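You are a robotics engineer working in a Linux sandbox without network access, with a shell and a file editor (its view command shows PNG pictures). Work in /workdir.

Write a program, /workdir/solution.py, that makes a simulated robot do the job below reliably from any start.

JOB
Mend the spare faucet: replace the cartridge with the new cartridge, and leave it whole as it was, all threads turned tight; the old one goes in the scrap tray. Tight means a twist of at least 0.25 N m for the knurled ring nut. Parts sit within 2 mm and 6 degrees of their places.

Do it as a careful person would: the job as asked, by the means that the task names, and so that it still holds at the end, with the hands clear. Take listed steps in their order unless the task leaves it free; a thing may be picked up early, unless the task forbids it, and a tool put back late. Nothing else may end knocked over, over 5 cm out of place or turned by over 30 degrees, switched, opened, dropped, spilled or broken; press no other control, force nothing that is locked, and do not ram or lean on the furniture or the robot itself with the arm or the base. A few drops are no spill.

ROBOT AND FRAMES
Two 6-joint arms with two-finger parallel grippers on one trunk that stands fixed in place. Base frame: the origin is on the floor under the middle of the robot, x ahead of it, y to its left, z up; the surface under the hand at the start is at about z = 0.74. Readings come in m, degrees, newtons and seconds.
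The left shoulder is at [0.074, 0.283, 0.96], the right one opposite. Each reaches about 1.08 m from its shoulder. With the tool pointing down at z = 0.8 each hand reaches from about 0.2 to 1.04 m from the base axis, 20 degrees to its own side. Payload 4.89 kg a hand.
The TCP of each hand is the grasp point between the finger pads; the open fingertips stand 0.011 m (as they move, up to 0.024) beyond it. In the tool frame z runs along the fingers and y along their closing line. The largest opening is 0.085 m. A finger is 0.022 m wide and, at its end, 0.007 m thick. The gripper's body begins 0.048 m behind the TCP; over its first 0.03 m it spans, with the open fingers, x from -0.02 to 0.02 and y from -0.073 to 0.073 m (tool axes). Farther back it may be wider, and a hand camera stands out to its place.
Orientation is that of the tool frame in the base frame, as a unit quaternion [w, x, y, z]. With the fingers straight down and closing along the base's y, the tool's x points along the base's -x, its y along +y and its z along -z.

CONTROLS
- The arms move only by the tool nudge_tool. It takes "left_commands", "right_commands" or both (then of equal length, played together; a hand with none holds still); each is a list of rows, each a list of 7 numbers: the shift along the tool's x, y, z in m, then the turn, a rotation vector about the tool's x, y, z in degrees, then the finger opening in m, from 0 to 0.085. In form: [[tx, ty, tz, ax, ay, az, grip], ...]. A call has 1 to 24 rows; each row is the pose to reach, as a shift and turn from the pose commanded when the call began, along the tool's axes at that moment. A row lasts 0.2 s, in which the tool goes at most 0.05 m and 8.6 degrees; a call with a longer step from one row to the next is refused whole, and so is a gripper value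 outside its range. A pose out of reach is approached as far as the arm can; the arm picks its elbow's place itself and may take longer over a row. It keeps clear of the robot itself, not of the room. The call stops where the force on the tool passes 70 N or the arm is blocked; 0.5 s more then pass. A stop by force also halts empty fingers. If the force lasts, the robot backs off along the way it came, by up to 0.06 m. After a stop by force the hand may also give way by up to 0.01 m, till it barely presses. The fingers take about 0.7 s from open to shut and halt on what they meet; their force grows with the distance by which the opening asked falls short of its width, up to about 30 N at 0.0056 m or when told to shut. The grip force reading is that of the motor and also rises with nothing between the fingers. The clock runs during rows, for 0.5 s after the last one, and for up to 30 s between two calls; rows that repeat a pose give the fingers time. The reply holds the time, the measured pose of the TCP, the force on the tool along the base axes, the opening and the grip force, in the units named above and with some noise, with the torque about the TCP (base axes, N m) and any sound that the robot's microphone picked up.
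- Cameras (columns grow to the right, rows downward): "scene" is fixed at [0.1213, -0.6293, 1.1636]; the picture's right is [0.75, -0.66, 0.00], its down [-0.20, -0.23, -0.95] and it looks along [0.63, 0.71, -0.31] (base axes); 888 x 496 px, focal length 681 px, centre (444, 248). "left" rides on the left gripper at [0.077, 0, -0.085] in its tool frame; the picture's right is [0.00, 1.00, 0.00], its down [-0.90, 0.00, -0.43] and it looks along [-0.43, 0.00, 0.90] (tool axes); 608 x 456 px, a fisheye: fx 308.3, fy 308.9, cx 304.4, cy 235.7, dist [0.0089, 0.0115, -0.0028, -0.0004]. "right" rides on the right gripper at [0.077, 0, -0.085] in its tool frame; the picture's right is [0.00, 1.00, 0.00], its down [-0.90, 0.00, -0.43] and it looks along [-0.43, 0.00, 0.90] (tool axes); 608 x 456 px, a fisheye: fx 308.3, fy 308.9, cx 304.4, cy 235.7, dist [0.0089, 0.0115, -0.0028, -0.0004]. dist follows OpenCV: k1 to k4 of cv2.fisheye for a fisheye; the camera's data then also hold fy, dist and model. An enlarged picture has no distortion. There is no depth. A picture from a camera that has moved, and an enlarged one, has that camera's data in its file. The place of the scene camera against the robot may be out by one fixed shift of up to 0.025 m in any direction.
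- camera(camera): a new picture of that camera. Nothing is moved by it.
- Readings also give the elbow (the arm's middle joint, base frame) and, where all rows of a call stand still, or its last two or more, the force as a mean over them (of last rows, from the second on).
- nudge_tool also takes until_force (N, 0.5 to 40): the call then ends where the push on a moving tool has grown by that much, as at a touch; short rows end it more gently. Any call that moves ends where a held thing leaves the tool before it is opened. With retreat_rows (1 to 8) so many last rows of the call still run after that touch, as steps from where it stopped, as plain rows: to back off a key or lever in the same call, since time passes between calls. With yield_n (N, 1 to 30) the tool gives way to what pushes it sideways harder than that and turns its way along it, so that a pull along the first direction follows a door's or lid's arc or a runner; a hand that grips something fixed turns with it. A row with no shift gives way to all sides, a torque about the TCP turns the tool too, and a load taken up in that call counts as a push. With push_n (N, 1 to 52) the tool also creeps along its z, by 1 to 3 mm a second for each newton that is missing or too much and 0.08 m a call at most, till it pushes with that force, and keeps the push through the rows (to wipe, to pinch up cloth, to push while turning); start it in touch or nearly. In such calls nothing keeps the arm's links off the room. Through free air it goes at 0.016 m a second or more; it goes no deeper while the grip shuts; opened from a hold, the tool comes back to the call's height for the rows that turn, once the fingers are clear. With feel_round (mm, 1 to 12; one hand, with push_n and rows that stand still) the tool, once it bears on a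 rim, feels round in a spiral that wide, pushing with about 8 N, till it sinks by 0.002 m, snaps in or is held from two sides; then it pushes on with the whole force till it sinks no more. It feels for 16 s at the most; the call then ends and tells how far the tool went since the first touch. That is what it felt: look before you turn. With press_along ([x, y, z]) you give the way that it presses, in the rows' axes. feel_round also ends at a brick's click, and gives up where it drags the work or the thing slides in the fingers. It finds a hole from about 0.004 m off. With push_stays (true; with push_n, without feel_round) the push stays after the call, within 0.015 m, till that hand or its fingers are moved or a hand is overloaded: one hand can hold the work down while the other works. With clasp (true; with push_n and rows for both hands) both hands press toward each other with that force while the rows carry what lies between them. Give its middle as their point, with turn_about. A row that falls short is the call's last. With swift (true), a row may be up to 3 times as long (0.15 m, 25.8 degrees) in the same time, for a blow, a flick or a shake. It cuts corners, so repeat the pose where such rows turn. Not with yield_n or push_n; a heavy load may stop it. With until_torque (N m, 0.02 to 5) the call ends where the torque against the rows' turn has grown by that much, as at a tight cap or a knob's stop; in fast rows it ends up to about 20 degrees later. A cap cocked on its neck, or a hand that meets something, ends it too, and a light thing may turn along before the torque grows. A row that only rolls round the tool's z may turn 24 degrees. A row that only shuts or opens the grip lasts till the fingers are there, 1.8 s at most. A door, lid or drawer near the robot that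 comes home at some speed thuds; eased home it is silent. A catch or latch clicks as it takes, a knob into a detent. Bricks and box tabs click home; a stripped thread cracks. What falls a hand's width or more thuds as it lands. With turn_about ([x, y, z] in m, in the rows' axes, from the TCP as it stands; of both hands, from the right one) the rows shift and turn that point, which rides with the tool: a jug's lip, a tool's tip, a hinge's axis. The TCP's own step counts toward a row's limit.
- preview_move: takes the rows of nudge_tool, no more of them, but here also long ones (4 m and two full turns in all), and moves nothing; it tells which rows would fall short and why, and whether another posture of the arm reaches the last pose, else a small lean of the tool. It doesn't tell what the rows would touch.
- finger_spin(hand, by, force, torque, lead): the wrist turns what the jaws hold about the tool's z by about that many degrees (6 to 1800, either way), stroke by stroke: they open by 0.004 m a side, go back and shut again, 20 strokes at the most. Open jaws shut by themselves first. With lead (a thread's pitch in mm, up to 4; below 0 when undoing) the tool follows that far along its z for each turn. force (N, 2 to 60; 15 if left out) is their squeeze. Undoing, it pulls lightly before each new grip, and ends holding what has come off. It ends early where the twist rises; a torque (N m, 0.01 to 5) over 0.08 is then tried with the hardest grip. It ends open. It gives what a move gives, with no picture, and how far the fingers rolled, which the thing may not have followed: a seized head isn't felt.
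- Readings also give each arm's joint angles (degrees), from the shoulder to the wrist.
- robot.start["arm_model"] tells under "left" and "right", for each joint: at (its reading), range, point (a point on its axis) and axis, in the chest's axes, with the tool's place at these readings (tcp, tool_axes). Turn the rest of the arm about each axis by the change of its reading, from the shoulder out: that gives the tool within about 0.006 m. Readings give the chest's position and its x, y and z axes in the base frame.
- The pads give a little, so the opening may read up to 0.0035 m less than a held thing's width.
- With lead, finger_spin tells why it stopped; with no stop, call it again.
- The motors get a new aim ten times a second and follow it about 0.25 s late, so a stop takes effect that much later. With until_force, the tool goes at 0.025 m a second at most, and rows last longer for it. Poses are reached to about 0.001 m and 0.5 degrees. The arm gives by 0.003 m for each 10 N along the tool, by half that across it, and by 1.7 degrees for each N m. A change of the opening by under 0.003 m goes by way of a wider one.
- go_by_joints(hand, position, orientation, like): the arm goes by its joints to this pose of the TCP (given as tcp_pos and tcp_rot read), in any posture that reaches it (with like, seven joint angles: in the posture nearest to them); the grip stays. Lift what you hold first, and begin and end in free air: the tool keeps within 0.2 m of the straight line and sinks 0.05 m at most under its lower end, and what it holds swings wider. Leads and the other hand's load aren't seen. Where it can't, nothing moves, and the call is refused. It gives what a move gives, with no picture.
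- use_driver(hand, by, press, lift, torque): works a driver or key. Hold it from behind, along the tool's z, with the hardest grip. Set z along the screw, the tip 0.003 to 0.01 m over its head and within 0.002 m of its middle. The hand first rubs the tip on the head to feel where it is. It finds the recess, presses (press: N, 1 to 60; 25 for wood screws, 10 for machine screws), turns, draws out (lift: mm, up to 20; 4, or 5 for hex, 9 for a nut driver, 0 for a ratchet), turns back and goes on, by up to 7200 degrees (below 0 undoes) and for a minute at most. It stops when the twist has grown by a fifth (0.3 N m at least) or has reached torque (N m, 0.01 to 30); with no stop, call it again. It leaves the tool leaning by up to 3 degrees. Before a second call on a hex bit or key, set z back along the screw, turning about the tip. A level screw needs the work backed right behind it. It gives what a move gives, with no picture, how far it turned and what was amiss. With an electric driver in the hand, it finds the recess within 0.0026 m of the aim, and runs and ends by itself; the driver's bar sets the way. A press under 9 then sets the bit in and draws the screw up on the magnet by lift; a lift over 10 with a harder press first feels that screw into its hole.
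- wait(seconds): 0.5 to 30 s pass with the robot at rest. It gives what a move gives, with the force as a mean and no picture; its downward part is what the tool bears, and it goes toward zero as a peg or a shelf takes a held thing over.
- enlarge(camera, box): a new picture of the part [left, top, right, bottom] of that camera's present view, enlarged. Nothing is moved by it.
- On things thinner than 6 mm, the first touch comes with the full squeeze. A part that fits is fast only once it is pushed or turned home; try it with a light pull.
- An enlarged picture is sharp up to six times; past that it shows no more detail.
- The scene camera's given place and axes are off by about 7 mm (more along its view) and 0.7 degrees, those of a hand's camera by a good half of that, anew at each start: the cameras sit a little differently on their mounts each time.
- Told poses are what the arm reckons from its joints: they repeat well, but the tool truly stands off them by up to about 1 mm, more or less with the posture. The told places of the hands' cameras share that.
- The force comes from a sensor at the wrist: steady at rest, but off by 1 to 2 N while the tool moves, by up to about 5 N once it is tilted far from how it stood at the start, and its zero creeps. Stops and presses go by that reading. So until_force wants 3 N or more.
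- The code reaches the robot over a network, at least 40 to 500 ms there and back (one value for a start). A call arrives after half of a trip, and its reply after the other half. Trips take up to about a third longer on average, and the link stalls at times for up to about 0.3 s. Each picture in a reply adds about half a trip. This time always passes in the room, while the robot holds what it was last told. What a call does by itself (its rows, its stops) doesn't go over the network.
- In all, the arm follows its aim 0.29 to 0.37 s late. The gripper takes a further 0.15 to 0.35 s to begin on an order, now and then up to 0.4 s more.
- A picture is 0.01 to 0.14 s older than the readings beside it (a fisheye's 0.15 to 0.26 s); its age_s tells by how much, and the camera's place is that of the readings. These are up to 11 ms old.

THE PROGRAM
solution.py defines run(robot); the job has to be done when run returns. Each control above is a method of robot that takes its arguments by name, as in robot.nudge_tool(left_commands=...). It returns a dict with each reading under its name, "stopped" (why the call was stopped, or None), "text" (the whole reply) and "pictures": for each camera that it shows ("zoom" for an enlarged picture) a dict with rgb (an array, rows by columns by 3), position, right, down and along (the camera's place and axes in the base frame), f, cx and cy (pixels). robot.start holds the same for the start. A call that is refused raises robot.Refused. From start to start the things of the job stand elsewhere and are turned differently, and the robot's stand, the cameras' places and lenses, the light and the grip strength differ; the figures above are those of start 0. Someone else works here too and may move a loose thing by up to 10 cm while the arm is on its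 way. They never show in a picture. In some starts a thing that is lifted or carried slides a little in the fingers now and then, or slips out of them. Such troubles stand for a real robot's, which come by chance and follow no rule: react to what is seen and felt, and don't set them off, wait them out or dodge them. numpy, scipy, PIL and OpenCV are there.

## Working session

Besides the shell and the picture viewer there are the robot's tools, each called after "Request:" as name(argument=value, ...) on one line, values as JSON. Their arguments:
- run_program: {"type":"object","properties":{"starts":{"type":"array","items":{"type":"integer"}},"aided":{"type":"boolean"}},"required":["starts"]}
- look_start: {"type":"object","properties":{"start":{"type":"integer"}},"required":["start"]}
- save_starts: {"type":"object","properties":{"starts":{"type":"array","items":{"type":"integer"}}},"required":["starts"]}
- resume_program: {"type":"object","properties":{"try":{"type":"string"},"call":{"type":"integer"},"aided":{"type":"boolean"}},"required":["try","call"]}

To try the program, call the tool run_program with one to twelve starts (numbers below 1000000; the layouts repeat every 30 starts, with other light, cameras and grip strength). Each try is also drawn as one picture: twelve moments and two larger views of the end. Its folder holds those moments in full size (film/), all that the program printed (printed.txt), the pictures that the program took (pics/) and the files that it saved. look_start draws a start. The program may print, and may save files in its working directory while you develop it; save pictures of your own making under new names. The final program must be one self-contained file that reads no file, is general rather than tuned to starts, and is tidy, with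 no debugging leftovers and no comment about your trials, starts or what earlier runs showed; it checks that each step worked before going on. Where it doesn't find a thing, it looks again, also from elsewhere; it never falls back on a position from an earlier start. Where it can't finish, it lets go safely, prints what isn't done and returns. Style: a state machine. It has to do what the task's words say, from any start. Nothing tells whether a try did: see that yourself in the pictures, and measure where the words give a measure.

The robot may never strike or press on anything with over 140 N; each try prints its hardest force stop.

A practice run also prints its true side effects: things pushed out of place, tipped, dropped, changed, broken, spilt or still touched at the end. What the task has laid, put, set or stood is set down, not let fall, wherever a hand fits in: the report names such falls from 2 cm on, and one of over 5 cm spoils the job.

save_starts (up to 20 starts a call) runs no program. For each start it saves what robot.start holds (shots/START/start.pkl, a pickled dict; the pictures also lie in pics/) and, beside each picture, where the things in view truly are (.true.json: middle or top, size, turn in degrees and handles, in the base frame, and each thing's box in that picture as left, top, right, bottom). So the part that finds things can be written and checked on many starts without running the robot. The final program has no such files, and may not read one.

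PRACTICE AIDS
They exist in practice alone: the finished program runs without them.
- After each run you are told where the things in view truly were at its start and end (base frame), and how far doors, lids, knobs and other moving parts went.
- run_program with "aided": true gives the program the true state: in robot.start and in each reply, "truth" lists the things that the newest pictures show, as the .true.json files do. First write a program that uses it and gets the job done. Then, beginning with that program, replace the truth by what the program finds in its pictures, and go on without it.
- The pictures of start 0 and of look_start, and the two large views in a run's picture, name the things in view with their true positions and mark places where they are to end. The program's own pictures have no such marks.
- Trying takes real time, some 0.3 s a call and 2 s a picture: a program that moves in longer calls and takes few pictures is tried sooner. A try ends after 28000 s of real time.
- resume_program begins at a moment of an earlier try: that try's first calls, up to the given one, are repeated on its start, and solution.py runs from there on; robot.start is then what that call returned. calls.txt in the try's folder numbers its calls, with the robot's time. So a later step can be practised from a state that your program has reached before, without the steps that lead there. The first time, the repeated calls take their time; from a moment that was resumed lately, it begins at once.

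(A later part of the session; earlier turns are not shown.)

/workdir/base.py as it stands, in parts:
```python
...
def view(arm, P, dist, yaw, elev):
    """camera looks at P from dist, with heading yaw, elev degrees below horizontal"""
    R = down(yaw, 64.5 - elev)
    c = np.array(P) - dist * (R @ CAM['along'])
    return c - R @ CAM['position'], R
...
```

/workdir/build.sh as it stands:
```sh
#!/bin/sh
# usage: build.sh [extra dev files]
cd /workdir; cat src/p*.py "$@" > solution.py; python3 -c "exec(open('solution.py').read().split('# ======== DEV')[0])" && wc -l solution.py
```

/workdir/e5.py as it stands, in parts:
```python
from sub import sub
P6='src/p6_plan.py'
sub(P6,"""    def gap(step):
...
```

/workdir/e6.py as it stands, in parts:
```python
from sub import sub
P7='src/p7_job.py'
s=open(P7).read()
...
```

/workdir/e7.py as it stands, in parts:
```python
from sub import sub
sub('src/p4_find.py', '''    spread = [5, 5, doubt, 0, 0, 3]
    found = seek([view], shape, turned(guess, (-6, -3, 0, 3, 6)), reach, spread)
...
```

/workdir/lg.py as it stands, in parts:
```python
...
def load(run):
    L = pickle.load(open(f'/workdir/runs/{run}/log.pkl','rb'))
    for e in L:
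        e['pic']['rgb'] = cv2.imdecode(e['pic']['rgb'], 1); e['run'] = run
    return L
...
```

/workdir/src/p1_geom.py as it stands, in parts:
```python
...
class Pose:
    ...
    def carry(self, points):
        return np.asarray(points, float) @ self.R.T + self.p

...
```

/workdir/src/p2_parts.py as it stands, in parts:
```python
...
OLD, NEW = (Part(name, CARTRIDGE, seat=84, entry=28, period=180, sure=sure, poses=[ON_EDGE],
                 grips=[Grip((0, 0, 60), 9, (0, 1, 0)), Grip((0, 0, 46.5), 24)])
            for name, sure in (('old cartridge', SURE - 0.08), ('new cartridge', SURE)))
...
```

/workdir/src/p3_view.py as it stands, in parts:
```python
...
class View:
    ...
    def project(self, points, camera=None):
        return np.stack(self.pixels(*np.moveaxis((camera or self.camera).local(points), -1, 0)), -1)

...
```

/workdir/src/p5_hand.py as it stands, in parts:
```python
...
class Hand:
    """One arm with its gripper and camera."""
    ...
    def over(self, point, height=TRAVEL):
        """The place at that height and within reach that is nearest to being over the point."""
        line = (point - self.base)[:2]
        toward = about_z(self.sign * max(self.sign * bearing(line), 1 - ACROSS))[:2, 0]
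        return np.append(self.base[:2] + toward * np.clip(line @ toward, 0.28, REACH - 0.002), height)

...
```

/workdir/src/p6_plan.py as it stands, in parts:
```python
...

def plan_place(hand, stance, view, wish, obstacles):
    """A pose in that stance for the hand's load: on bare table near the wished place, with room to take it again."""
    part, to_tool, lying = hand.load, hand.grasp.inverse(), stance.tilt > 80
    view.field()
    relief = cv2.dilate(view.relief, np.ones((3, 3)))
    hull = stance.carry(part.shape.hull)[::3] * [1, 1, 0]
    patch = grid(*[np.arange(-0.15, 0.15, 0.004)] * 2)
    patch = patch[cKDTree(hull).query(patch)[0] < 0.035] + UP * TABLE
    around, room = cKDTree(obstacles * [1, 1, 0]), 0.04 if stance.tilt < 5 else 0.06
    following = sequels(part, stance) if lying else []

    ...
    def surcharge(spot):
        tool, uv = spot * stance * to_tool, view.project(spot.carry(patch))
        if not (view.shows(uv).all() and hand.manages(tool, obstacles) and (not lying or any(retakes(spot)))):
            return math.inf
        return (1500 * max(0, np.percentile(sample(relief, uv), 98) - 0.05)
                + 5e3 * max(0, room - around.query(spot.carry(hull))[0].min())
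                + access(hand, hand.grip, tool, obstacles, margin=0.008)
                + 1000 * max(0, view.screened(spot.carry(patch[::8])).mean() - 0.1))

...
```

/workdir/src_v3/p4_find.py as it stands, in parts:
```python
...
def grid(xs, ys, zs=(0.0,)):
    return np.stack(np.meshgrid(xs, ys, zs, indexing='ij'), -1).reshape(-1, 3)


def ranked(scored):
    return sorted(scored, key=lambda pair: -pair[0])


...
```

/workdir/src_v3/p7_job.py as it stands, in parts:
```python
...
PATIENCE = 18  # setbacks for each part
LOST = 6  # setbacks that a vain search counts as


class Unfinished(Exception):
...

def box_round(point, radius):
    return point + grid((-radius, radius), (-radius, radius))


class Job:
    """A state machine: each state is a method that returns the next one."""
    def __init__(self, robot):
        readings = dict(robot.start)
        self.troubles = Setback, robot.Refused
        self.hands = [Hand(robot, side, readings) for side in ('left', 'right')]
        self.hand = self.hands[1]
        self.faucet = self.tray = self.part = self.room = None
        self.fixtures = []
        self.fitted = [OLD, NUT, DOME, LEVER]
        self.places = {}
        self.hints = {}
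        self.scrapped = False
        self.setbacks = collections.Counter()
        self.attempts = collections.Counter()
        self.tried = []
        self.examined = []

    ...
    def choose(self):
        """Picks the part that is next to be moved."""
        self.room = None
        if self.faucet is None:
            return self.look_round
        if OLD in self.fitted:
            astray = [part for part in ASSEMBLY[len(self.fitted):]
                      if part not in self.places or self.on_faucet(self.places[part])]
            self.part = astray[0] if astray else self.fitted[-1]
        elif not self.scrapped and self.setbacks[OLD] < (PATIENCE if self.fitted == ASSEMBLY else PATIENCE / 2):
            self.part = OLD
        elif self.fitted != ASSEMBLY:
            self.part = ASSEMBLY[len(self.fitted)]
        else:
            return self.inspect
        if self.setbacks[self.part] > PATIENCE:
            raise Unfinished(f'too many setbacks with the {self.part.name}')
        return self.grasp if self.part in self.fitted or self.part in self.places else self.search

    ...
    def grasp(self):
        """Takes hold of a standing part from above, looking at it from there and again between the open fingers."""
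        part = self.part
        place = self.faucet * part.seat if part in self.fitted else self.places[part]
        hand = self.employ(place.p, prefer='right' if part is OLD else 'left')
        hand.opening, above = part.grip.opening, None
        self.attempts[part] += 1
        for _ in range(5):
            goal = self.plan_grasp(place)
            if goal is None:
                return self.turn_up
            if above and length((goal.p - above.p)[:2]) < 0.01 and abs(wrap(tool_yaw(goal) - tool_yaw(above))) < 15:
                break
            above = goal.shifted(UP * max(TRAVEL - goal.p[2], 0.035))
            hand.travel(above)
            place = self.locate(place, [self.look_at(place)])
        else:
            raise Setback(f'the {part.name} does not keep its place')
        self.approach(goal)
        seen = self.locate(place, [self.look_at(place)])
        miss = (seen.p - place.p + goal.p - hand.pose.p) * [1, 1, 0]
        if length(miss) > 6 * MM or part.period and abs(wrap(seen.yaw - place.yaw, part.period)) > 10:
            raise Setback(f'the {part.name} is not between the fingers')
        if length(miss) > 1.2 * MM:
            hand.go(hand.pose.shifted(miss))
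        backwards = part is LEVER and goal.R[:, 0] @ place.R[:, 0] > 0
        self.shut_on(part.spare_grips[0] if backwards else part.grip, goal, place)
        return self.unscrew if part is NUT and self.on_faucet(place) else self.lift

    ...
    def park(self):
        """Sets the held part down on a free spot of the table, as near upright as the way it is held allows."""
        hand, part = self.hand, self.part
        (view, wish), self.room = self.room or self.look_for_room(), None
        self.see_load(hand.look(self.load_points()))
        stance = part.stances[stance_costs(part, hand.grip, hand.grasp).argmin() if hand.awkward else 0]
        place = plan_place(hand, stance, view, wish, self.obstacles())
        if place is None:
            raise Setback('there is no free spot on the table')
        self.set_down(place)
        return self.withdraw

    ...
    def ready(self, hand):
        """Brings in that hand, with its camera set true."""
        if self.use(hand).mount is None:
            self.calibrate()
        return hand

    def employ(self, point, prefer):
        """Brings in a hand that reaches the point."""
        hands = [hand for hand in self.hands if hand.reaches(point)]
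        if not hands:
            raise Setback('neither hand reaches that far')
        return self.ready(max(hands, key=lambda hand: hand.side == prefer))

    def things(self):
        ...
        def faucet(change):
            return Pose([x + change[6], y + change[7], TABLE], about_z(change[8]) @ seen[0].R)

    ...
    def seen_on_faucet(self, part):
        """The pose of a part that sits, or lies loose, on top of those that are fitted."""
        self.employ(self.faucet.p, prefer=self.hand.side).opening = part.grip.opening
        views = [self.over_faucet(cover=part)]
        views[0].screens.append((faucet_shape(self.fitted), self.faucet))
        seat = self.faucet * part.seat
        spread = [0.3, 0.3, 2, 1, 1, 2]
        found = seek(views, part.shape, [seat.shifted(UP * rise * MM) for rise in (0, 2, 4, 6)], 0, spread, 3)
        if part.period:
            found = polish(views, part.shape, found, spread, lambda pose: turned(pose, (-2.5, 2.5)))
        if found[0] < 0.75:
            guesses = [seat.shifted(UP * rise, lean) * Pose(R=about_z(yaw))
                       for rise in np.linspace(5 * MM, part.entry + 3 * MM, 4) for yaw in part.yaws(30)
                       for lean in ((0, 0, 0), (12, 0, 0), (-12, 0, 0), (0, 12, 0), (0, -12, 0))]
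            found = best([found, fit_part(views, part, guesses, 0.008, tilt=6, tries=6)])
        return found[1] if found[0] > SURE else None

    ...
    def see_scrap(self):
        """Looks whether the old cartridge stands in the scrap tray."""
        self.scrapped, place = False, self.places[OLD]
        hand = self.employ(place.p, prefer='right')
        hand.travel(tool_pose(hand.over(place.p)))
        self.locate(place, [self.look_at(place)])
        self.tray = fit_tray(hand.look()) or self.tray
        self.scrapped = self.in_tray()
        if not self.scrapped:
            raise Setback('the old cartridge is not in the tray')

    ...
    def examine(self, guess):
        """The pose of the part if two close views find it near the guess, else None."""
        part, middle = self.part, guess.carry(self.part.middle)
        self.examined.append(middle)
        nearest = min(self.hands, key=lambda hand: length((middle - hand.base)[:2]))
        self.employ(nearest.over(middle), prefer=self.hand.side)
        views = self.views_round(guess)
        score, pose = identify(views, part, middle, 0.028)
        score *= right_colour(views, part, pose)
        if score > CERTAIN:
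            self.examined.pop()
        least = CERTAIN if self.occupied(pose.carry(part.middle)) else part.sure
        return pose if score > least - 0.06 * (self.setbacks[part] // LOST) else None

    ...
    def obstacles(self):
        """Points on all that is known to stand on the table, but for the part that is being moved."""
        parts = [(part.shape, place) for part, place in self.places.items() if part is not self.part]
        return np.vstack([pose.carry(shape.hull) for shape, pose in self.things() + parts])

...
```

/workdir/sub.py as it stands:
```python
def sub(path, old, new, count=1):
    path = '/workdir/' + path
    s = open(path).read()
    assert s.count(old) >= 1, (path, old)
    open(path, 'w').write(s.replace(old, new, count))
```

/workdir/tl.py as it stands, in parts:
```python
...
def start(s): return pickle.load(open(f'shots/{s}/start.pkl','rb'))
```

Request:
run_program(starts=[20,21,22,23,24,25,26,27,28,29], aided=false)

```text
start 20: the program ran to its end; ended at 726 s after 359 calls; force stops 0; side effects: none; picture: runs/040_start20/film.png
truly, at the start (base frame, m): spare faucet middle [0.68, -0.05, 0.796], turned -120.0 degrees; new cartridge middle [0.744, 0.392, 0.779], turned -143.0 degrees; faucet dome middle [0.716, -0.071, 0.857], turned -120.0 degrees; faucet lever middle [0.688, -0.055, 0.889], turned -120.0 degrees; cartridge middle [0.716, -0.071, 0.859], turned -120.0 degrees; scrap tray top [0.682, -0.268, 0.744], turned -119.0 degrees; scrap tray middle [0.682, -0.268, 0.75], turned -119.0 degrees
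truly, at the end (base frame, m): spare faucet middle [0.68, -0.05, 0.796], turned -120.0 degrees; new cartridge middle [0.717, -0.071, 0.859], turned -120.0 degrees; knurled ring nut middle [0.717, -0.071, 0.855], turned 81.0 degrees; faucet dome middle [0.717, -0.071, 0.857], turned -120.0 degrees; faucet lever middle [0.688, -0.055, 0.889], turned -120.0 degrees; cartridge middle [0.681, -0.268, 0.779], turned -90.0 degrees; scrap tray top [0.682, -0.268, 0.744], turned -119.0 degrees; scrap tray middle [0.682, -0.268, 0.75], turned -119.0 degrees
The faucet is mended.

start 21: the program ran to its end; ended at 617 s after 362 calls; force stops 0; side effects: none; picture: runs/040_start21/film.png
truly, at the start (base frame, m): spare faucet middle [0.612, -0.08, 0.796], turned -143.0 degrees; new cartridge middle [0.768, 0.308, 0.779], turned -64.0 degrees; faucet dome middle [0.638, -0.114, 0.857], turned -143.0 degrees; faucet lever middle [0.618, -0.088, 0.889], turned -143.0 degrees; scrap tray top [0.661, -0.289, 0.744], turned -93.0 degrees; scrap tray middle [0.661, -0.289, 0.75], turned -93.0 degrees
truly, at the end (base frame, m): spare faucet middle [0.612, -0.081, 0.796], turned -143.0 degrees; new cartridge middle [0.638, -0.115, 0.859], turned -145.0 degrees; knurled ring nut middle [0.638, -0.115, 0.855], turned -2.0 degrees; faucet dome middle [0.638, -0.115, 0.857], turned -144.0 degrees; faucet lever middle [0.618, -0.089, 0.889], turned -144.0 degrees; cartridge middle [0.659, -0.289, 0.779], turned -90.0 degrees; scrap tray top [0.661, -0.289, 0.744], turned -93.0 degrees; scrap tray middle [0.661, -0.289, 0.75], turned -93.0 degrees; parts tray middle [0.764, 0.353, 0.746], turned -84.0 degrees
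grasp: the ring nut is not where it was
The faucet is mended.

start 22: the program ran to its end; ended at 616 s after 348 calls; force stops 0; side effects: none; picture: runs/040_start22/film.png
truly, at the start (base frame, m): spare faucet middle [0.589, 0.034, 0.796], turned -45.0 degrees; new cartridge middle [0.657, 0.416, 0.779], turned 35.0 degrees; faucet dome middle [0.619, 0.064, 0.857], turned -45.0 degrees; faucet lever middle [0.596, 0.041, 0.889], turned -45.0 degrees; cartridge middle [0.619, 0.064, 0.859], turned -45.0 degrees; scrap tray top [0.664, -0.369, 0.744], turned -101.0 degrees; scrap tray middle [0.664, -0.369, 0.75], turned -101.0 degrees; parts tray middle [0.698, 0.395, 0.746], turned -87.0 degrees; spare faucet leaflet middle [0.849, -0.013, 0.873], turned -95.0 degrees
truly, at the end (base frame, m): spare faucet middle [0.589, 0.034, 0.796], turned -45.0 degrees; new cartridge middle [0.619, 0.064, 0.859], turned 135.0 degrees; knurled ring nut middle [0.619, 0.064, 0.855], turned 115.0 degrees; faucet dome middle [0.619, 0.064, 0.857], turned -44.0 degrees; faucet lever middle [0.596, 0.041, 0.889], turned -45.0 degrees; cartridge middle [0.663, -0.37, 0.779], turned -90.0 degrees; scrap tray top [0.664, -0.369, 0.744], turned -101.0 degrees; scrap tray middle [0.664, -0.369, 0.75], turned -101.0 degrees; parts tray middle [0.698, 0.395, 0.746], turned -87.0 degrees; dish soap bar middle [0.605, -0.7, 0.748], turned -87.0 degrees
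The faucet is mended.

start 23: the program ran to its end; ended at 741 s after 386 calls; force stops 0; side effects: none; picture: runs/040_start23/film.png
truly, at the start (base frame, m): spare faucet middle [0.602, -0.024, 0.796], turned -40.0 degrees; new cartridge middle [0.703, 0.172, 0.775], turned -4.0 degrees; faucet dome middle [0.63, 0.009, 0.857], turned -40.0 degrees; faucet lever middle [0.608, -0.016, 0.889], turned -40.0 degrees; scrap tray top [0.844, -0.393, 0.744], turned -87.0 degrees; parts tray middle [0.725, 0.325, 0.746], turned -90.0 degrees
truly, at the end (base frame, m): spare faucet middle [0.602, -0.024, 0.796], turned -40.0 degrees; faucet dome middle [0.63, 0.009, 0.857], turned -40.0 degrees; faucet lever middle [0.608, -0.016, 0.889], turned -40.0 degrees; cartridge middle [0.843, -0.395, 0.779], turned -90.0 degrees; scrap tray top [0.844, -0.393, 0.744], turned -87.0 degrees; parts tray middle [0.725, 0.325, 0.746], turned -90.0 degrees
lift: the lever slipped out of the fingers
The faucet is mended.

start 24: the program ran to its end; ended at 608 s after 351 calls; force stops 0; side effects: none; picture: runs/040_start24/film.png
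truly, at the start (base frame, m): spare faucet middle [0.738, -0.037, 0.796], turned -118.0 degrees; new cartridge middle [0.607, 0.335, 0.779], turned -129.0 degrees; faucet dome middle [0.776, -0.057, 0.857], turned -118.0 degrees; faucet lever middle [0.747, -0.042, 0.889], turned -118.0 degrees; cartridge middle [0.776, -0.057, 0.859], turned -118.0 degrees; scrap tray top [0.807, -0.32, 0.744], turned -105.0 degrees; parts tray middle [0.713, 0.277, 0.746], turned -102.0 degrees
truly, at the end (base frame, m): spare faucet middle [0.739, -0.037, 0.796], turned -118.0 degrees; new cartridge middle [0.776, -0.058, 0.859], turned -118.0 degrees; knurled ring nut middle [0.776, -0.058, 0.855], turned 83.0 degrees; faucet dome middle [0.776, -0.058, 0.857], turned -119.0 degrees; faucet lever middle [0.747, -0.041, 0.889], turned -119.0 degrees; cartridge middle [0.806, -0.32, 0.779], turned -90.0 degrees; scrap tray top [0.807, -0.32, 0.744], turned -105.0 degrees; parts tray middle [0.713, 0.277, 0.746], turned -102.0 degrees
The faucet is mended.

start 25: the program ran to its end; ended at 633 s after 378 calls; force stops 0; side effects: none; picture: runs/040_start25/film.png
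truly, at the start (base frame, m): spare faucet middle [0.648, 0.088, 0.796], turned -86.0 degrees; new cartridge middle [0.742, 0.35, 0.779], turned 82.0 degrees; faucet dome middle [0.691, 0.091, 0.857], turned -86.0 degrees; faucet lever middle [0.658, 0.089, 0.889], turned -86.0 degrees; cartridge middle [0.691, 0.091, 0.859], turned -86.0 degrees; scrap tray top [0.775, -0.302, 0.744], turned -108.0 degrees; parts tray middle [0.737, 0.455, 0.746], turned -88.0 degrees
truly, at the end (base frame, m): spare faucet middle [0.649, 0.088, 0.796], turned -86.0 degrees; new cartridge middle [0.691, 0.091, 0.859], turned 94.0 degrees; knurled ring nut middle [0.691, 0.091, 0.855], turned 89.0 degrees; faucet dome middle [0.691, 0.091, 0.857], turned -86.0 degrees; faucet lever middle [0.658, 0.088, 0.889], turned -85.0 degrees; cartridge middle [0.773, -0.303, 0.779], turned -90.0 degrees; scrap tray top [0.775, -0.302, 0.744], turned -108.0 degrees; parts tray middle [0.737, 0.455, 0.746], turned -88.0 degrees; dish soap bar middle [0.655, -0.65, 0.748], turned -87.0 degrees
grasp: the ring nut is not where it was
The faucet is mended.

start 26: the program ran to its end; ended at 5069 s after 3808 calls; force stops 0; side effects: none; picture: runs/040_start26/film.png
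truly, at the start (base frame, m): spare faucet middle [0.785, -0.066, 0.796], turned -92.0 degrees; new cartridge middle [0.738, 0.21, 0.779], turned 39.0 degrees; faucet dome middle [0.827, -0.067, 0.857], turned -92.0 degrees; faucet lever middle [0.794, -0.066, 0.889], turned -92.0 degrees; cartridge middle [0.827, -0.067, 0.859], turned -92.0 degrees; scrap tray top [0.759, -0.297, 0.744], turned -106.0 degrees; scrap tray middle [0.759, -0.297, 0.75], turned -106.0 degrees
truly, at the end (base frame, m): spare faucet middle [0.785, -0.066, 0.796], turned -92.0 degrees; new cartridge middle [0.618, 0.079, 0.775], turned 100.0 degrees; knurled ring nut middle [0.506, 0.239, 0.764], turned 117.0 degrees; faucet dome middle [0.618, -0.022, 0.757], turned -69.0 degrees; faucet lever middle [0.619, -0.12, 0.751], turned -90.0 degrees; cartridge middle [0.757, -0.298, 0.779], turned -90.0 degrees; scrap tray top [0.759, -0.297, 0.744], turned -106.0 degrees; parts tray middle [0.722, 0.302, 0.746], turned -103.0 degrees; scrap tray middle [0.759, -0.297, 0.75], turned -106.0 degrees
park: the ring nut slipped out of the fingers
lift: the new cartridge slipped out of the fingers
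lift: the new cartridge slipped out of the fingers
lift: the new cartridge slipped out of the fingers
park: the new cartridge slipped out of the fingers
lift: the new cartridge slipped out of the fingers
lift: the new cartridge slipped out of the fingers
lift: the new cartridge slipped out of the fingers
lift: the new cartridge slipped out of the fingers
lift: the new cartridge slipped out of the fingers
lift: the new cartridge slipped out of the fingers
Stopping: too many setbacks with the new cartridge.
Not done: the new cartridge is not fitted anew; the ring nut is not fitted anew; the dome is not fitted anew; the lever is not fitted anew.

start 27: the program ran to its end; ended at 714 s after 425 calls; force stops 0; side effects: none; picture: runs/040_start27/film.png
truly, at the start (base frame, m): spare faucet middle [0.705, 0.157, 0.796], turned -139.0 degrees; new cartridge middle [0.623, 0.482, 0.779], turned 52.0 degrees; faucet dome middle [0.733, 0.125, 0.857], turned -139.0 degrees; faucet lever middle [0.711, 0.15, 0.889], turned -139.0 degrees; cartridge middle [0.733, 0.125, 0.859], turned -139.0 degrees; scrap tray top [0.815, -0.112, 0.744], turned -99.0 degrees
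truly, at the end (base frame, m): spare faucet middle [0.705, 0.157, 0.796], turned -139.0 degrees; new cartridge middle [0.734, 0.126, 0.859], turned 41.0 degrees; knurled ring nut middle [0.734, 0.125, 0.855], turned 9.0 degrees; faucet dome middle [0.734, 0.125, 0.857], turned -138.0 degrees; faucet lever middle [0.711, 0.15, 0.889], turned -138.0 degrees; cartridge middle [0.812, -0.112, 0.779], turned -91.0 degrees; scrap tray top [0.815, -0.112, 0.744], turned -99.0 degrees; parts tray middle [0.713, 0.479, 0.746], turned -99.0 degrees; dish soap bar middle [0.705, -0.6, 0.748], turned -87.0 degrees
grasp: the ring nut is not where it was
The faucet is mended.

start 28: the program ran to its end; ended at 754 s after 414 calls; force stops 0; side effects: none; picture: runs/040_start28/film.png
truly, at the start (base frame, m): spare faucet middle [0.64, 0.022, 0.796], turned -43.0 degrees; new cartridge middle [0.71, 0.236, 0.775], turned -106.0 degrees; faucet dome middle [0.669, 0.053, 0.857], turned -43.0 degrees; faucet lever middle [0.646, 0.029, 0.889], turned -43.0 degrees; cartridge middle [0.669, 0.053, 0.859], turned -43.0 degrees; scrap tray top [0.626, -0.259, 0.744], turned -113.0 degrees; scrap tray middle [0.626, -0.259, 0.75], turned -113.0 degrees
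truly, at the end (base frame, m): spare faucet middle [0.64, 0.022, 0.796], turned -43.0 degrees; new cartridge middle [0.669, 0.053, 0.859], turned -43.0 degrees; faucet dome middle [0.669, 0.053, 0.857], turned -43.0 degrees; faucet lever middle [0.647, 0.029, 0.889], turned -43.0 degrees; cartridge middle [0.623, -0.259, 0.779], turned -90.0 degrees; scrap tray top [0.626, -0.259, 0.744], turned -113.0 degrees; dish soap bar middle [0.605, -0.6, 0.748], turned -87.0 degrees; parts tray middle [0.691, 0.515, 0.746], turned -84.0 degrees; scrap tray middle [0.626, -0.259, 0.75], turned -113.0 degrees
scrap: the old cartridge did not come to stand
lift: the lever slipped out of the fingers
The faucet is mended.

start 29: the program ran to its end; ended at 647 s after 347 calls; force stops 0; side effects: none; picture: runs/040_start29/film.png
truly, at the start (base frame, m): spare faucet middle [0.605, 0.032, 0.796], turned -62.0 degrees; new cartridge middle [0.624, 0.402, 0.779], turned -117.0 degrees; faucet dome middle [0.642, 0.052, 0.857], turned -62.0 degrees; faucet lever middle [0.613, 0.036, 0.889], turned -62.0 degrees; cartridge middle [0.642, 0.052, 0.859], turned -62.0 degrees; scrap tray top [0.648, -0.202, 0.744], turned -88.0 degrees; scrap tray middle [0.648, -0.202, 0.75], turned -88.0 degrees; parts tray middle [0.614, 0.436, 0.746], turned -74.0 degrees
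truly, at the end (base frame, m): spare faucet middle [0.605, 0.031, 0.796], turned -62.0 degrees; new cartridge middle [0.643, 0.051, 0.859], turned -62.0 degrees; knurled ring nut middle [0.643, 0.052, 0.855], turned 102.0 degrees; faucet dome middle [0.643, 0.052, 0.857], turned -62.0 degrees; faucet lever middle [0.613, 0.036, 0.889], turned -62.0 degrees; cartridge middle [0.646, -0.201, 0.779], turned -90.0 degrees; scrap tray top [0.648, -0.202, 0.744], turned -88.0 degrees; parts tray middle [0.614, 0.436, 0.746], turned -74.0 degrees; dish soap bar middle [0.605, -0.65, 0.748], turned -87.0 degrees; scrap tray middle [0.648, -0.202, 0.75], turned -88.0 degrees
The faucet is mended.
```

```bash
cd /workdir; ls runs/040_start26; ls runs/040_start26/pics | wc -l; head -30 runs/040_start26/calls.txt; awk '{print $4}' runs/040_start26/calls.txt | sort | uniq -c; ls runs/040_start26/pics | head -8; cat runs/040_start26/printed.txt
```

```text
calls.txt
film
film.png
pics
printed.txt
solution.py
984
1 1.6 s nudge_tool
2 3.7 s nudge_tool
3 4.8 s wait
4 5.0 s camera
5 7.3 s nudge_tool
6 8.4 s wait
7 8.4 s camera
8 12.6 s wait
9 12.9 s enlarge
10 17.5 s nudge_tool
11 20.9 s nudge_tool
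12 21.9 s nudge_tool
13 22.9 s wait
14 23.0 s enlarge
15 26.3 s nudge_tool
16 27.4 s wait
17 27.6 s enlarge
18 31.6 s nudge_tool
19 32.7 s wait
20 32.8 s enlarge
21 39.1 s nudge_tool
22 40.7 s nudge_tool
23 41.8 s wait
24 41.9 s enlarge
25 44.5 s nudge_tool
26 48.1 s nudge_tool
27 49.1 s wait
28 49.2 s enlarge
29 53.1 s nudge_tool
30 55.4 s nudge_tool
    112 camera
    377 enlarge
   1502 nudge_tool
   1328 preview_move
    489 wait
000_left.json
000_left.png
000_right.json
000_right.png
000_scene.json
000_scene.png
004_left.json
004_left.png
park: the ring nut slipped out of the fingers
lift: the new cartridge slipped out of the fingers
lift: the new cartridge slipped out of the fingers
lift: the new cartridge slipped out of the fingers
park: the new cartridge slipped out of the fingers
lift: the new cartridge slipped out of the fingers
lift: the new cartridge slipped out of the fingers
lift: the new cartridge slipped out of the fingers
lift: the new cartridge slipped out of the fingers
lift: the new cartridge slipped out of the fingers
lift: the new cartridge slipped out of the fingers
Stopping: too many setbacks with the new cartridge.
Not done: the new cartridge is not fitted anew; the ring nut is not fitted anew; the dome is not fitted anew; the lever is not fitted anew.
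```

View /workdir/runs/040_start26/film.png

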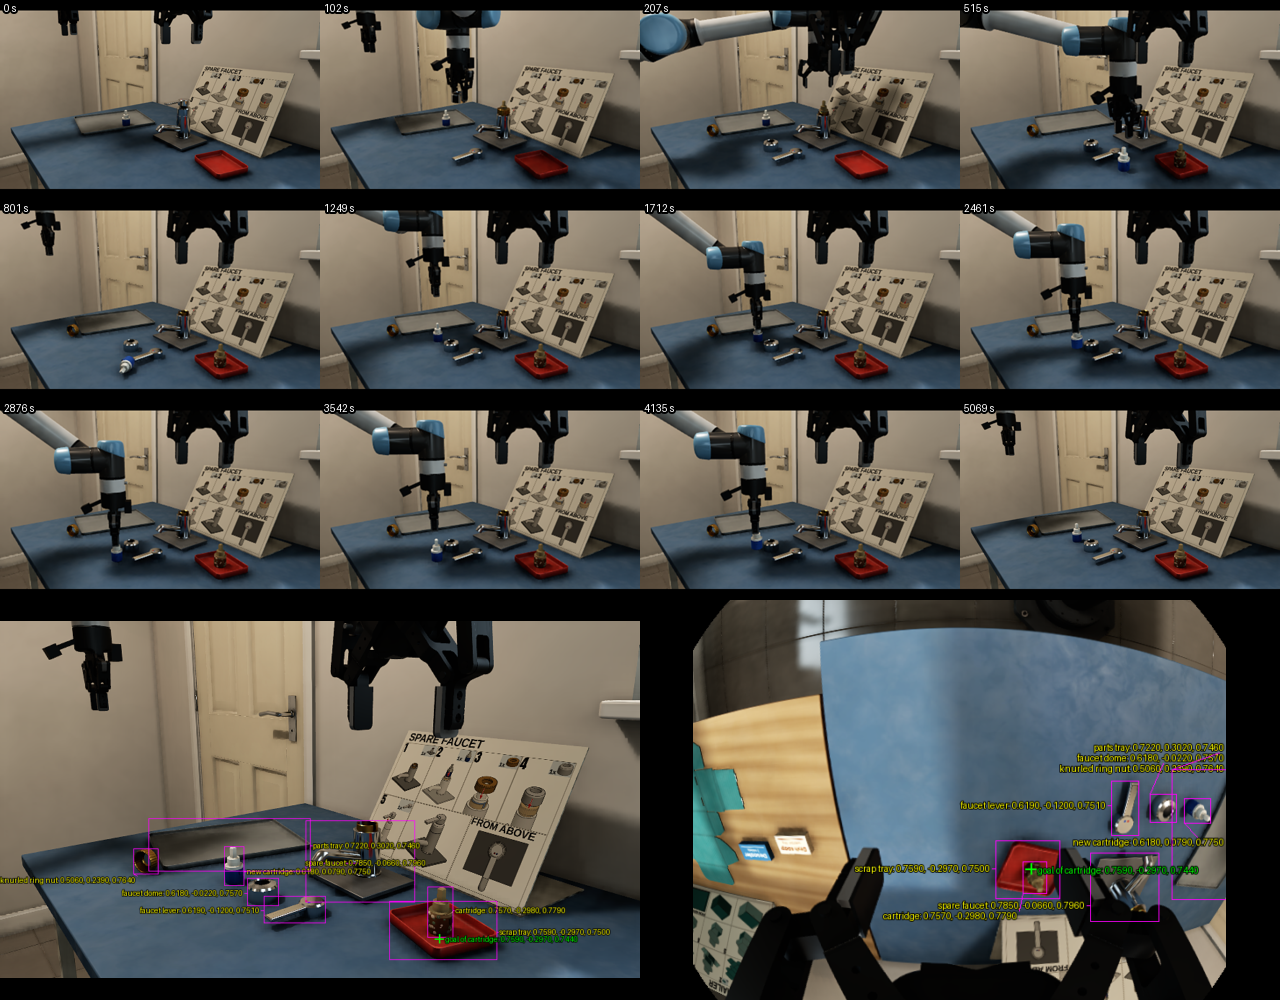

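```bash
cd /workdir && python3 - <<'E'
import json,glob,os,pickle,numpy as np
S=pickle.load(open(sorted(glob.glob('shots/*/start.pkl'))[0],'rb'))
for side in ('left','right'):
    b=np.add(S['chest position'],S['arm_model'][side]['point'][0]); print(side,b.round(3),'faucet dist %.3f'%np.hypot(.827-b[0],-.067-b[1]),'cartridge %.3f'%np.hypot(.738-b[0],.21-b[1]))
T={int(l.split()[0]):float(l.split()[1]) for l in open('runs/040_start26/calls.txt')}
out=[]
for f in sorted(glob.glob('runs/040_start26/pics/*.json'),key=lambda f:int(os.path.basename(f).split('_')[0])):
    n=int(os.path.basename(f).split('_')[0]); j=json.load(open(f))
    if n and 1200<T[n]<1500: out.append('%d %s %s'%(T[n],os.path.basename(f).split('_')[1][:-5],np.round(j['position'],2)))
print('\n'.join(out))
E
grep -h "TROUBLE.*not where" -B2 runs/035_start150/dev.txt runs/035_start156/dev.txt runs/036_start159/dev.txt | cut -c1-180; grep -h "spot" runs/035_start150/dev.txt runs/036_start159/dev.txt | cut -c1-100
```

```text
left [0.06 0.42 0.96] faucet dist 0.908 cartridge 0.710
right [ 0.06 -0.42  0.96] faucet dist 0.844 cartridge 0.925
 477.9   look 50 left zoom
 477.9   part ring nut 0.19 (494.0 98.9 739.9 y-20.0 t0.0) mid[494.   98.9 748.9] T[[0.441, 0.03, 0.749] y228.0 t0 z0.74] 0.1s
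 477.9 TROUBLE Setback('the ring nut is not where it was') T[[0.441, 0.03, 0.749] y228.0 t0 z0.74]
--
 491.8   look 42 left zoom
 491.8   part ring nut 0.29 (649.3 133.7 742.5 y0.1 t0.0) mid[649.3 133.7 751.5] T[[0.71, 0.18, 0.749] y227.0 t0 z0.74] 0.2s
 491.8 TROUBLE Setback('the ring nut is not where it was') T[[0.71, 0.18, 0.749] y227.0 t0 z0.74]
--
 510.0   look 45 left zoom
 510.0   part ring nut 0.23 (577.8 -94.2 741.3 y-30.0 t0.0) mid[577.8 -94.2 750.3] T[[0.533, -0.059, 0.749] y184.0 t0 z0.74] 0.2s
 510.0 TROUBLE Setback('the ring nut is not where it was') T[[0.533, -0.059, 0.749] y184.0 t0 z0.74]
  56.1   spot (592.4 -40.0 740.1 y0.0 t0.0) [0. 0. 0.] j7 30 1.9s
  95.8   spot (560.0 60.0 740.0 y-20.0 t0.0) [0. 0. 0.] j7 3 0.2s
 172.9   spot (480.0 120.0 740.0 y-20.0 t0.0) [0. 0. 0.] j7 1 4.3s
 364.6   spot (460.0 40.0 740.0 y110.0 t0.0) [52. 17.  0.] j7 -21 2.2s
  79.3   spot (652.4 100.0 740.1 y0.0 t0.0) [0. 0. 0.] j7 18 2.4s
 134.9   spot (600.0 0.0 740.0 y-20.0 t0.0) [0. 0. 0.] j7 7 0.3s
 277.1   spot (600.0 -100.0 740.0 y-30.0 t0.0) [0. 0. 0.] j7 4 4.9sTraceback (most recent call last):
  File "<stdin>", line 9, in <module>
KeyError: 3832
```

```bash
cd /workdir && python3 - <<'E'
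from sub import sub
f='src/p7_job.py'
sub(f,'''def box_round(point, radius):
    return point + grid((-radius, radius), (-radius, radius))


''','')
sub('src/p4_find.py','''def ranked(scored):''','''def box_round(point, radius):
    return point + grid((-radius, radius), (-radius, radius))


def ranked(scored):''')
sub(f,"LOST = 6  # setbacks that a vain search counts as\n","LOST = 6  # setbacks that a vain search counts as\nROUNDS = 48  # searches and grasps for each part\n")
sub(f,"        self.attempts = collections.Counter()\n","        self.rounds = collections.Counter()\n        self.attempts = collections.Counter()\n")
sub(f,"""        if self.setbacks[self.part] > PATIENCE:
            raise Unfinished""","""        self.rounds[self.part] += 1
        if self.setbacks[self.part] > PATIENCE or self.rounds[self.part] > ROUNDS:
            raise Unfinished""")
sub(f,"hand = self.employ(place.p, prefer='right' if part is OLD else 'left')","hand = self.employ(place.p, prefer=self.finishers()[0])")
sub(f,"place = plan_place(hand, stance, view, wish, self.obstacles())","place = plan_place(hand, stance, view, wish, self.obstacles(), self.finishers())")
sub(f,"""        return self.ready(max(hands, key=lambda hand: hand.side == prefer))
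""",'''        return self.ready(prefer if prefer in hands else hands[0])

    def finishers(self):
        """The hands that reach where the part is to end up, the handier one first."""
        hands, aim = (self.hands[::-1], self.tray) if self.part is OLD else (self.hands, self.faucet)
        return [hand for hand in hands if aim and hand.reaches(aim.p)] or hands[:1]
''')
sub(f,"self.employ(self.faucet.p, prefer=self.hand.side)","self.employ(self.faucet.p, prefer=self.hand)")
sub(f,"self.employ(place.p, prefer='right')","self.employ(place.p, prefer=self.finishers()[0])")
sub(f,"self.employ(nearest.over(middle), prefer=self.hand.side)","self.employ(nearest.over(middle), prefer=self.hand)")
g='src/p6_plan.py'
sub(g,'''def plan_place(hand, stance, view, wish, obstacles):
    """A pose in that stance for the hand's load: on bare table near the wished place, with room to take it again."""
''','''def plan_place(hand, stance, view, wish, obstacles, takers):
    """A pose in that stance for the hand's load: on bare table near the wished place, where a taker can get at it."""
''')
sub(g,"""        tool, uv = spot * stance * to_tool, view.project(spot.carry(patch))
""","""        tool, uv = spot * stance * to_tool, view.project(spot.carry(patch))
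        if not (lying or any(all(map(taker.reaches, box_round((spot * stance).p, 0.008))) for taker in takers)):
            return math.inf
""")
E
grep -n "prefer\|finishers" src/*.py; awk 'length>120{print FILENAME":"FNR}' src/*.py
cat > x_reach.py <<'E'


def prepare(job, robot):
    # layout 26 runs as it is; elsewhere one hand is barred from the faucet to force a hand-over
    plain = Hand.reaches
    x = robot.start['truth']
    f = [t for t in x if t['name'] == 'faucet dome'][0]['centre']
    if np.hypot(f[0] - 0.06, f[1] - 0.42) > 0.888:
        return
    barred = 'right' if f[1] > 0 else 'left'
    print('barred', barred)
    def reaches(self, point):
        if self.side == barred and point[2] < 1.0 and np.hypot(point[0] - f[0], point[1] - f[1]) < 0.03:
            return False
        return plain(self, point)
    Hand.reaches = reaches
E
./build.sh dev.py x_reach.py
```

```text
src/p7_job.py:121:        hand = self.employ(place.p, prefer=self.finishers()[0])
src/p7_job.py:227:        place = plan_place(hand, stance, view, wish, self.obstacles(), self.finishers())
src/p7_job.py:353:    def employ(self, point, prefer):
src/p7_job.py:358:        return self.ready(prefer if prefer in hands else hands[0])
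src/p7_job.py:360:    def finishers(self):
src/p7_job.py:493:        self.employ(self.faucet.p, prefer=self.hand).opening = part.grip.opening
src/p7_job.py:526:        hand = self.employ(place.p, prefer=self.finishers()[0])
src/p7_job.py:588:        self.employ(nearest.over(middle), prefer=self.hand)
2082 solution.py
```

```bash
cd /workdir && cat >> x_reach.py <<'E'


_note2 = Hand.note
def _watch(self, reply):
    if reply.get('time_s', 0) > 1500:
        raise RuntimeError('watchdog')
    return _note2(self, reply)
Hand.note = _watch
E
./build.sh dev.py x_reach.py
```

```text
2090 solution.py
```

Request:
run_program(starts=[26,56,167,168,180,184], aided=true)

```text
start 26: the program ran to its end; ended at 628 s after 373 calls; force stops 0; side effects: none; picture: runs/041_start26/film.png
truly, at the start (base frame, m): spare faucet middle [0.785, -0.066, 0.796], turned -92.0 degrees; new cartridge middle [0.738, 0.21, 0.779], turned 39.0 degrees; faucet dome middle [0.827, -0.067, 0.857], turned -92.0 degrees; faucet lever middle [0.794, -0.066, 0.889], turned -92.0 degrees; cartridge middle [0.827, -0.067, 0.859], turned -92.0 degrees; scrap tray top [0.759, -0.297, 0.744], turned -106.0 degrees; scrap tray middle [0.759, -0.297, 0.75], turned -106.0 degrees
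truly, at the end (base frame, m): spare faucet middle [0.785, -0.066, 0.796], turned -92.0 degrees; new cartridge middle [0.828, -0.067, 0.859], turned 90.0 degrees; knurled ring nut middle [0.827, -0.067, 0.855], turned 161.0 degrees; faucet dome middle [0.827, -0.067, 0.857], turned -92.0 degrees; faucet lever middle [0.795, -0.066, 0.889], turned -92.0 degrees; cartridge middle [0.757, -0.297, 0.779], turned -90.0 degrees; scrap tray top [0.759, -0.297, 0.744], turned -106.0 degrees; parts tray middle [0.722, 0.302, 0.746], turned -103.0 degrees; scrap tray middle [0.759, -0.297, 0.75], turned -106.0 degrees
park: the new cartridge slipped out of the fingers
The faucet is mended.
t 628.0 cpu 78

start 56: the program ran to its end; ended at 1128 s after 556 calls; force stops 0; side effects: none; picture: runs/041_start56/film.png
truly, at the start (base frame, m): spare faucet middle [0.785, -0.066, 0.796], turned -92.0 degrees; new cartridge middle [0.738, 0.21, 0.779], turned 39.0 degrees; faucet dome middle [0.827, -0.067, 0.857], turned -92.0 degrees; faucet lever middle [0.794, -0.066, 0.889], turned -92.0 degrees; cartridge middle [0.827, -0.067, 0.859], turned -92.0 degrees; scrap tray top [0.759, -0.297, 0.744], turned -106.0 degrees; parts tray middle [0.722, 0.302, 0.746], turned -103.0 degrees
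truly, at the end (base frame, m): spare faucet middle [0.785, -0.066, 0.796], turned -92.0 degrees; new cartridge middle [0.828, -0.067, 0.859], turned 88.0 degrees; faucet dome middle [0.828, -0.068, 0.857], turned 61.0 degrees; faucet lever middle [0.795, -0.067, 0.889], turned -92.0 degrees; cartridge middle [0.757, -0.299, 0.779], turned -91.0 degrees; scrap tray top [0.759, -0.297, 0.744], turned -106.0 degrees; parts tray middle [0.722, 0.302, 0.746], turned -103.0 degrees; scrap tray middle [0.759, -0.297, 0.75], turned -106.0 degrees
lift: the dome slipped out of the fingers
lift: the dome slipped out of the fingers
grasp: the lever is not where it was
The faucet is mended.
t 1128.0 cpu 128

start 167: the program ran to its end; ended at 704 s after 384 calls; force stops 0; side effects: none; picture: runs/041_start167/film.png
truly, at the start (base frame, m): spare faucet middle [0.603, -0.025, 0.796], turned -31.0 degrees; new cartridge middle [0.673, 0.354, 0.779], turned 85.0 degrees; faucet dome middle [0.625, 0.011, 0.857], turned -31.0 degrees; faucet lever middle [0.608, -0.017, 0.889], turned -31.0 degrees; scrap tray top [0.693, -0.314, 0.744], turned -75.0 degrees; scrap tray middle [0.693, -0.314, 0.75], turned -75.0 degrees; parts tray middle [0.683, 0.33, 0.746], turned -98.0 degrees; spare faucet leaflet middle [0.929, -0.061, 0.873], turned -92.0 degrees
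truly, at the end (base frame, m): spare faucet middle [0.604, -0.025, 0.796], turned -31.0 degrees; new cartridge middle [0.626, 0.011, 0.859], turned 148.0 degrees; knurled ring nut middle [0.625, 0.011, 0.855], turned 136.0 degrees; faucet dome middle [0.625, 0.011, 0.857], turned -31.0 degrees; faucet lever middle [0.608, -0.017, 0.889], turned -32.0 degrees; cartridge middle [0.693, -0.314, 0.779], turned -90.0 degrees; scrap tray top [0.693, -0.314, 0.744], turned -75.0 degrees; parts tray middle [0.683, 0.33, 0.746], turned -98.0 degrees; scrap tray middle [0.693, -0.314, 0.75], turned -75.0 degrees
barred right
scrap: the scrap tray is out of reach
The faucet is mended.
t 704.1 cpu 93

start 168: the program ran to its end; ended at 682 s after 360 calls; force stops 0; side effects: none; picture: runs/041_start168/film.png
truly, at the start (base frame, m): spare faucet middle [0.74, -0.025, 0.796], turned -90.0 degrees; new cartridge middle [0.732, 0.133, 0.775], turned 123.0 degrees; faucet dome middle [0.783, -0.025, 0.857], turned -90.0 degrees; faucet lever middle [0.75, -0.025, 0.889], turned -90.0 degrees; scrap tray top [0.751, -0.347, 0.744], turned -90.0 degrees; scrap tray middle [0.751, -0.347, 0.75], turned -90.0 degrees
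truly, at the end (base frame, m): spare faucet middle [0.739, -0.025, 0.796], turned -90.0 degrees; new cartridge middle [0.781, -0.025, 0.859], turned 90.0 degrees; knurled ring nut middle [0.781, -0.025, 0.855], turned -175.0 degrees; faucet dome middle [0.781, -0.025, 0.857], turned -90.0 degrees; faucet lever middle [0.748, -0.025, 0.889], turned -90.0 degrees; cartridge middle [0.748, -0.347, 0.779], turned -90.0 degrees; scrap tray top [0.751, -0.347, 0.744], turned -90.0 degrees; scrap tray middle [0.751, -0.347, 0.75], turned -90.0 degrees; parts tray middle [0.792, 0.403, 0.746], turned -80.0 degrees
barred left
park: the lever did not come to stand
park: the lever slipped out of the fingers
The faucet is mended.
t 681.4 cpu 100

start 180: the program ran to its end; ended at 825 s after 413 calls; force stops 0; side effects: none; picture: runs/041_start180/film.png
truly, at the start (base frame, m): spare faucet middle [0.723, 0.088, 0.796], turned -62.0 degrees; new cartridge middle [0.67, 0.293, 0.779], turned -26.0 degrees; faucet dome middle [0.761, 0.108, 0.857], turned -62.0 degrees; faucet lever middle [0.731, 0.093, 0.889], turned -62.0 degrees; cartridge middle [0.761, 0.108, 0.859], turned -62.0 degrees; scrap tray top [0.728, -0.297, 0.744], turned -87.0 degrees; parts tray middle [0.684, 0.366, 0.746], turned -95.0 degrees; scrap tray middle [0.728, -0.297, 0.75], turned -87.0 degrees
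truly, at the end (base frame, m): spare faucet middle [0.723, 0.088, 0.796], turned -62.0 degrees; new cartridge middle [0.761, 0.108, 0.859], turned -62.0 degrees; knurled ring nut middle [0.761, 0.108, 0.855], turned 114.0 degrees; faucet dome middle [0.761, 0.108, 0.857], turned -62.0 degrees; faucet lever middle [0.732, 0.093, 0.889], turned -63.0 degrees; cartridge middle [0.727, -0.298, 0.779], turned -90.0 degrees; scrap tray top [0.728, -0.297, 0.744], turned -87.0 degrees; parts tray middle [0.684, 0.366, 0.746], turned -95.0 degrees; scrap tray middle [0.728, -0.297, 0.75], turned -87.0 degrees; dish soap bar middle [0.655, -0.7, 0.748], turned -87.0 degrees
barred right
scrap: the scrap tray is out of reach
The faucet is mended.
t 825.2 cpu 78

start 184: the program ran to its end; ended at 648 s after 346 calls; force stops 0; side effects: none; picture: runs/041_start184/film.png
truly, at the start (base frame, m): spare faucet middle [0.65, -0.022, 0.796], turned -71.0 degrees; new cartridge middle [0.725, 0.145, 0.775], turned 158.0 degrees; faucet dome middle [0.69, -0.009, 0.857], turned -71.0 degrees; faucet lever middle [0.659, -0.019, 0.889], turned -71.0 degrees; cartridge middle [0.69, -0.009, 0.859], turned -71.0 degrees; scrap tray top [0.818, -0.329, 0.744], turned -106.0 degrees; parts tray middle [0.736, 0.376, 0.746], turned -86.0 degrees
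truly, at the end (base frame, m): spare faucet middle [0.65, -0.022, 0.796], turned -71.0 degrees; new cartridge middle [0.691, -0.008, 0.859], turned 108.0 degrees; knurled ring nut middle [0.69, -0.008, 0.855], turned -163.0 degrees; faucet dome middle [0.69, -0.008, 0.857], turned -71.0 degrees; faucet lever middle [0.659, -0.019, 0.889], turned -71.0 degrees; cartridge middle [0.816, -0.328, 0.779], turned -90.0 degrees; scrap tray top [0.818, -0.329, 0.744], turned -106.0 degrees; parts tray middle [0.736, 0.376, 0.746], turned -86.0 degrees
barred left
The faucet is mended.
t 647.9 cpu 67
```

```bash
cd /workdir; for d in runs/041_start*; do echo -n "$d: "; awk '/STATE tighten/{f=1} /STATE check/{f=0} f&&/play 1 /&&/w 4[4-8]/{printf "%s ", $NF}' $d/dev.txt; echo; done | cut -c1-200; grep -B9 -A9 "did not come" runs/041_start168/dev.txt | grep -v rehearse | cut -c1-190; grep "on faucet" runs/041_start56/dev.txt | cut -c1-150;  grep -B3 TROUBLE runs/041_start56/dev.txt | cut -c1-170
```

```text
runs/041_start167: 0.00 0.00 0.02 -0.02 -0.01 0.40 0.19 0.33 0.68 0.75 0.01 
runs/041_start168: -0.04 -0.01 -0.04 0.00 -0.03 0.22 0.24 0.13 0.26 0.46 0.56 
runs/041_start180: 0.00 -0.03 -0.05 0.03 0.01 0.15 0.08 0.18 0.05 0.09 0.29 0.34 0.51 0.65 0.60 
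runs/041_start184: 0.03 0.00 0.05 0.00 0.01 0.16 0.36 0.40 0.34 0.32 0.24 0.16 0.31 0.55 0.65 
runs/041_start26: 0.02 0.00 -0.02 0.00 -0.10 0.32 0.24 0.09 0.35 0.46 0.65 
runs/041_start56: 0.03 -0.02 0.05 0.02 -0.03 0.30 0.40 0.48 0.66 0.58 0.60 0.44 0.39 0.31 0.18 
  67.5   spot (612.4 80.0 740.1 y0.0 t0.0) [0. 0. 0.] j7 -32 2.0s
  76.6     play 8   r p[613.7  79.9 804.5] yaw -0.1 lean 0 w 43.7 F[ 0.  -0.2 -0.9] Tz 0.02
  76.6   carry [array([ 0.6 , -0.01,  0.94]), array([0.61, 0.08, 0.82]), array([0.61, 0.08, 0.8 ])] 0.1s
  78.9     play 6 {'until_force': 5} STOP r p[612.4  80.  780. ] yaw -0.1 lean 0 w 41.3 F[-0.2  0.   0.5] Tz 0.02
  78.9 TROUBLE Setback('the lever did not come to stand') T[[0.584, 0.081, 0.751] y-3.0 t0 z0.74]
  78.9 STATE park lever
  80.3 TROUBLE Dropped('the lever slipped out of the fingers') T[[0.584, 0.082, 0.751] y-4.0 t0 z0.74]
  80.3 STATE withdraw lever
  81.9     play 1   r p[611.8  79.6 808. ] yaw -0.1 lean 0 w 24.8 F[ 0.3 -0.1  0.4] Tz 0.02
  85.4     play 12   r p[611.5  79.2 940.1] yaw -0.1 lean 0 w 24.8 F[ 0.   0.6 -0.8] Tz -0.01
  85.4 STATE choose lever
  85.4 STATE search lever
  89.1     play 14   r p[ 499.7 -439.9 1078.7] yaw -0.1 lean 0 w 24.8 F[-0.3  0.7 -0.1] Tz 0.00
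 483.1   on faucet new cartridge (-0.0 0.3 0.0 y2.5 t0.6) T[[0.828, -0.067, 0.859] y179.0 t0 z0.824]
 652.4   on faucet ring nut (-0.1 -0.0 -0.1 y-0.0 t0.2) T[[0.827, -0.068, 0.855] y255.0 t0 z0.846]
1008.7   on faucet dome (-0.0 0.0 0.6 y0.0 t0.1) T[[0.827, -0.068, 0.857] y151.0 t0 z0.84]
1115.0   on faucet lever (-0.0 0.0 0.5 y0.2 t0.4) T[[0.795, -0.067, 0.889] y-2.0 t0 z0.878]
 673.7   WAY [0. 0. 4.] 0.0s
 675.4     play 3 {'until_force': 4}  r p[619.4 -42.5 771.8] yaw 20.3 lean 0 w 52.1 F[ 0.2  0.  -1. ] Tz 0.03
 678.9     play 12 {'until_force': 5}  r p[619.3 -42.3 812.2] yaw 20.3 lean 0 w 52.1 F[ 0.3  0.4 -1. ] Tz 0.01
 681.6 TROUBLE Dropped('the dome slipped out of the fingers') T[[0.584, 0.03, 0.757] y168.0 t180 z0.74]
--
 910.6   WAY [0. 0. 4.] 0.0s
 912.3     play 3 {'until_force': 4}  r p[579.8 -22.6 773. ] yaw 0.0 lean 0 w 52.4 F[ 0.4  0.2 -0.8] Tz 0.01
 915.7     play 12 {'until_force': 5}  r p[580.1 -21.9 813. ] yaw 0.0 lean 0 w 52.4 F[ 0.  -0.1 -1. ] Tz 0.00
 918.3 TROUBLE Dropped('the dome slipped out of the fingers') T[[0.582, 0.002, 0.757] y207.0 t0 z0.74]
--
1012.7     play 7   r p[652.4  59.5 939.2] yaw -0.0 lean 1 w 61.6 F[ 0.4  0.5 -0.2] Tz 0.01
1014.1   look 77 right zoom
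1014.1   part lever 0.59 (651.4 54.2 742.4 y0.4 t0.0) mid[619.   54.  753.3] T[[0.619, 0.064, 0.751] y-14.0 t0 z0.74] 0.6s
1014.1 TROUBLE Setback('the lever is not where it was') T[[0.619, 0.064, 0.751] y-14.0 t0 z0.74]
```

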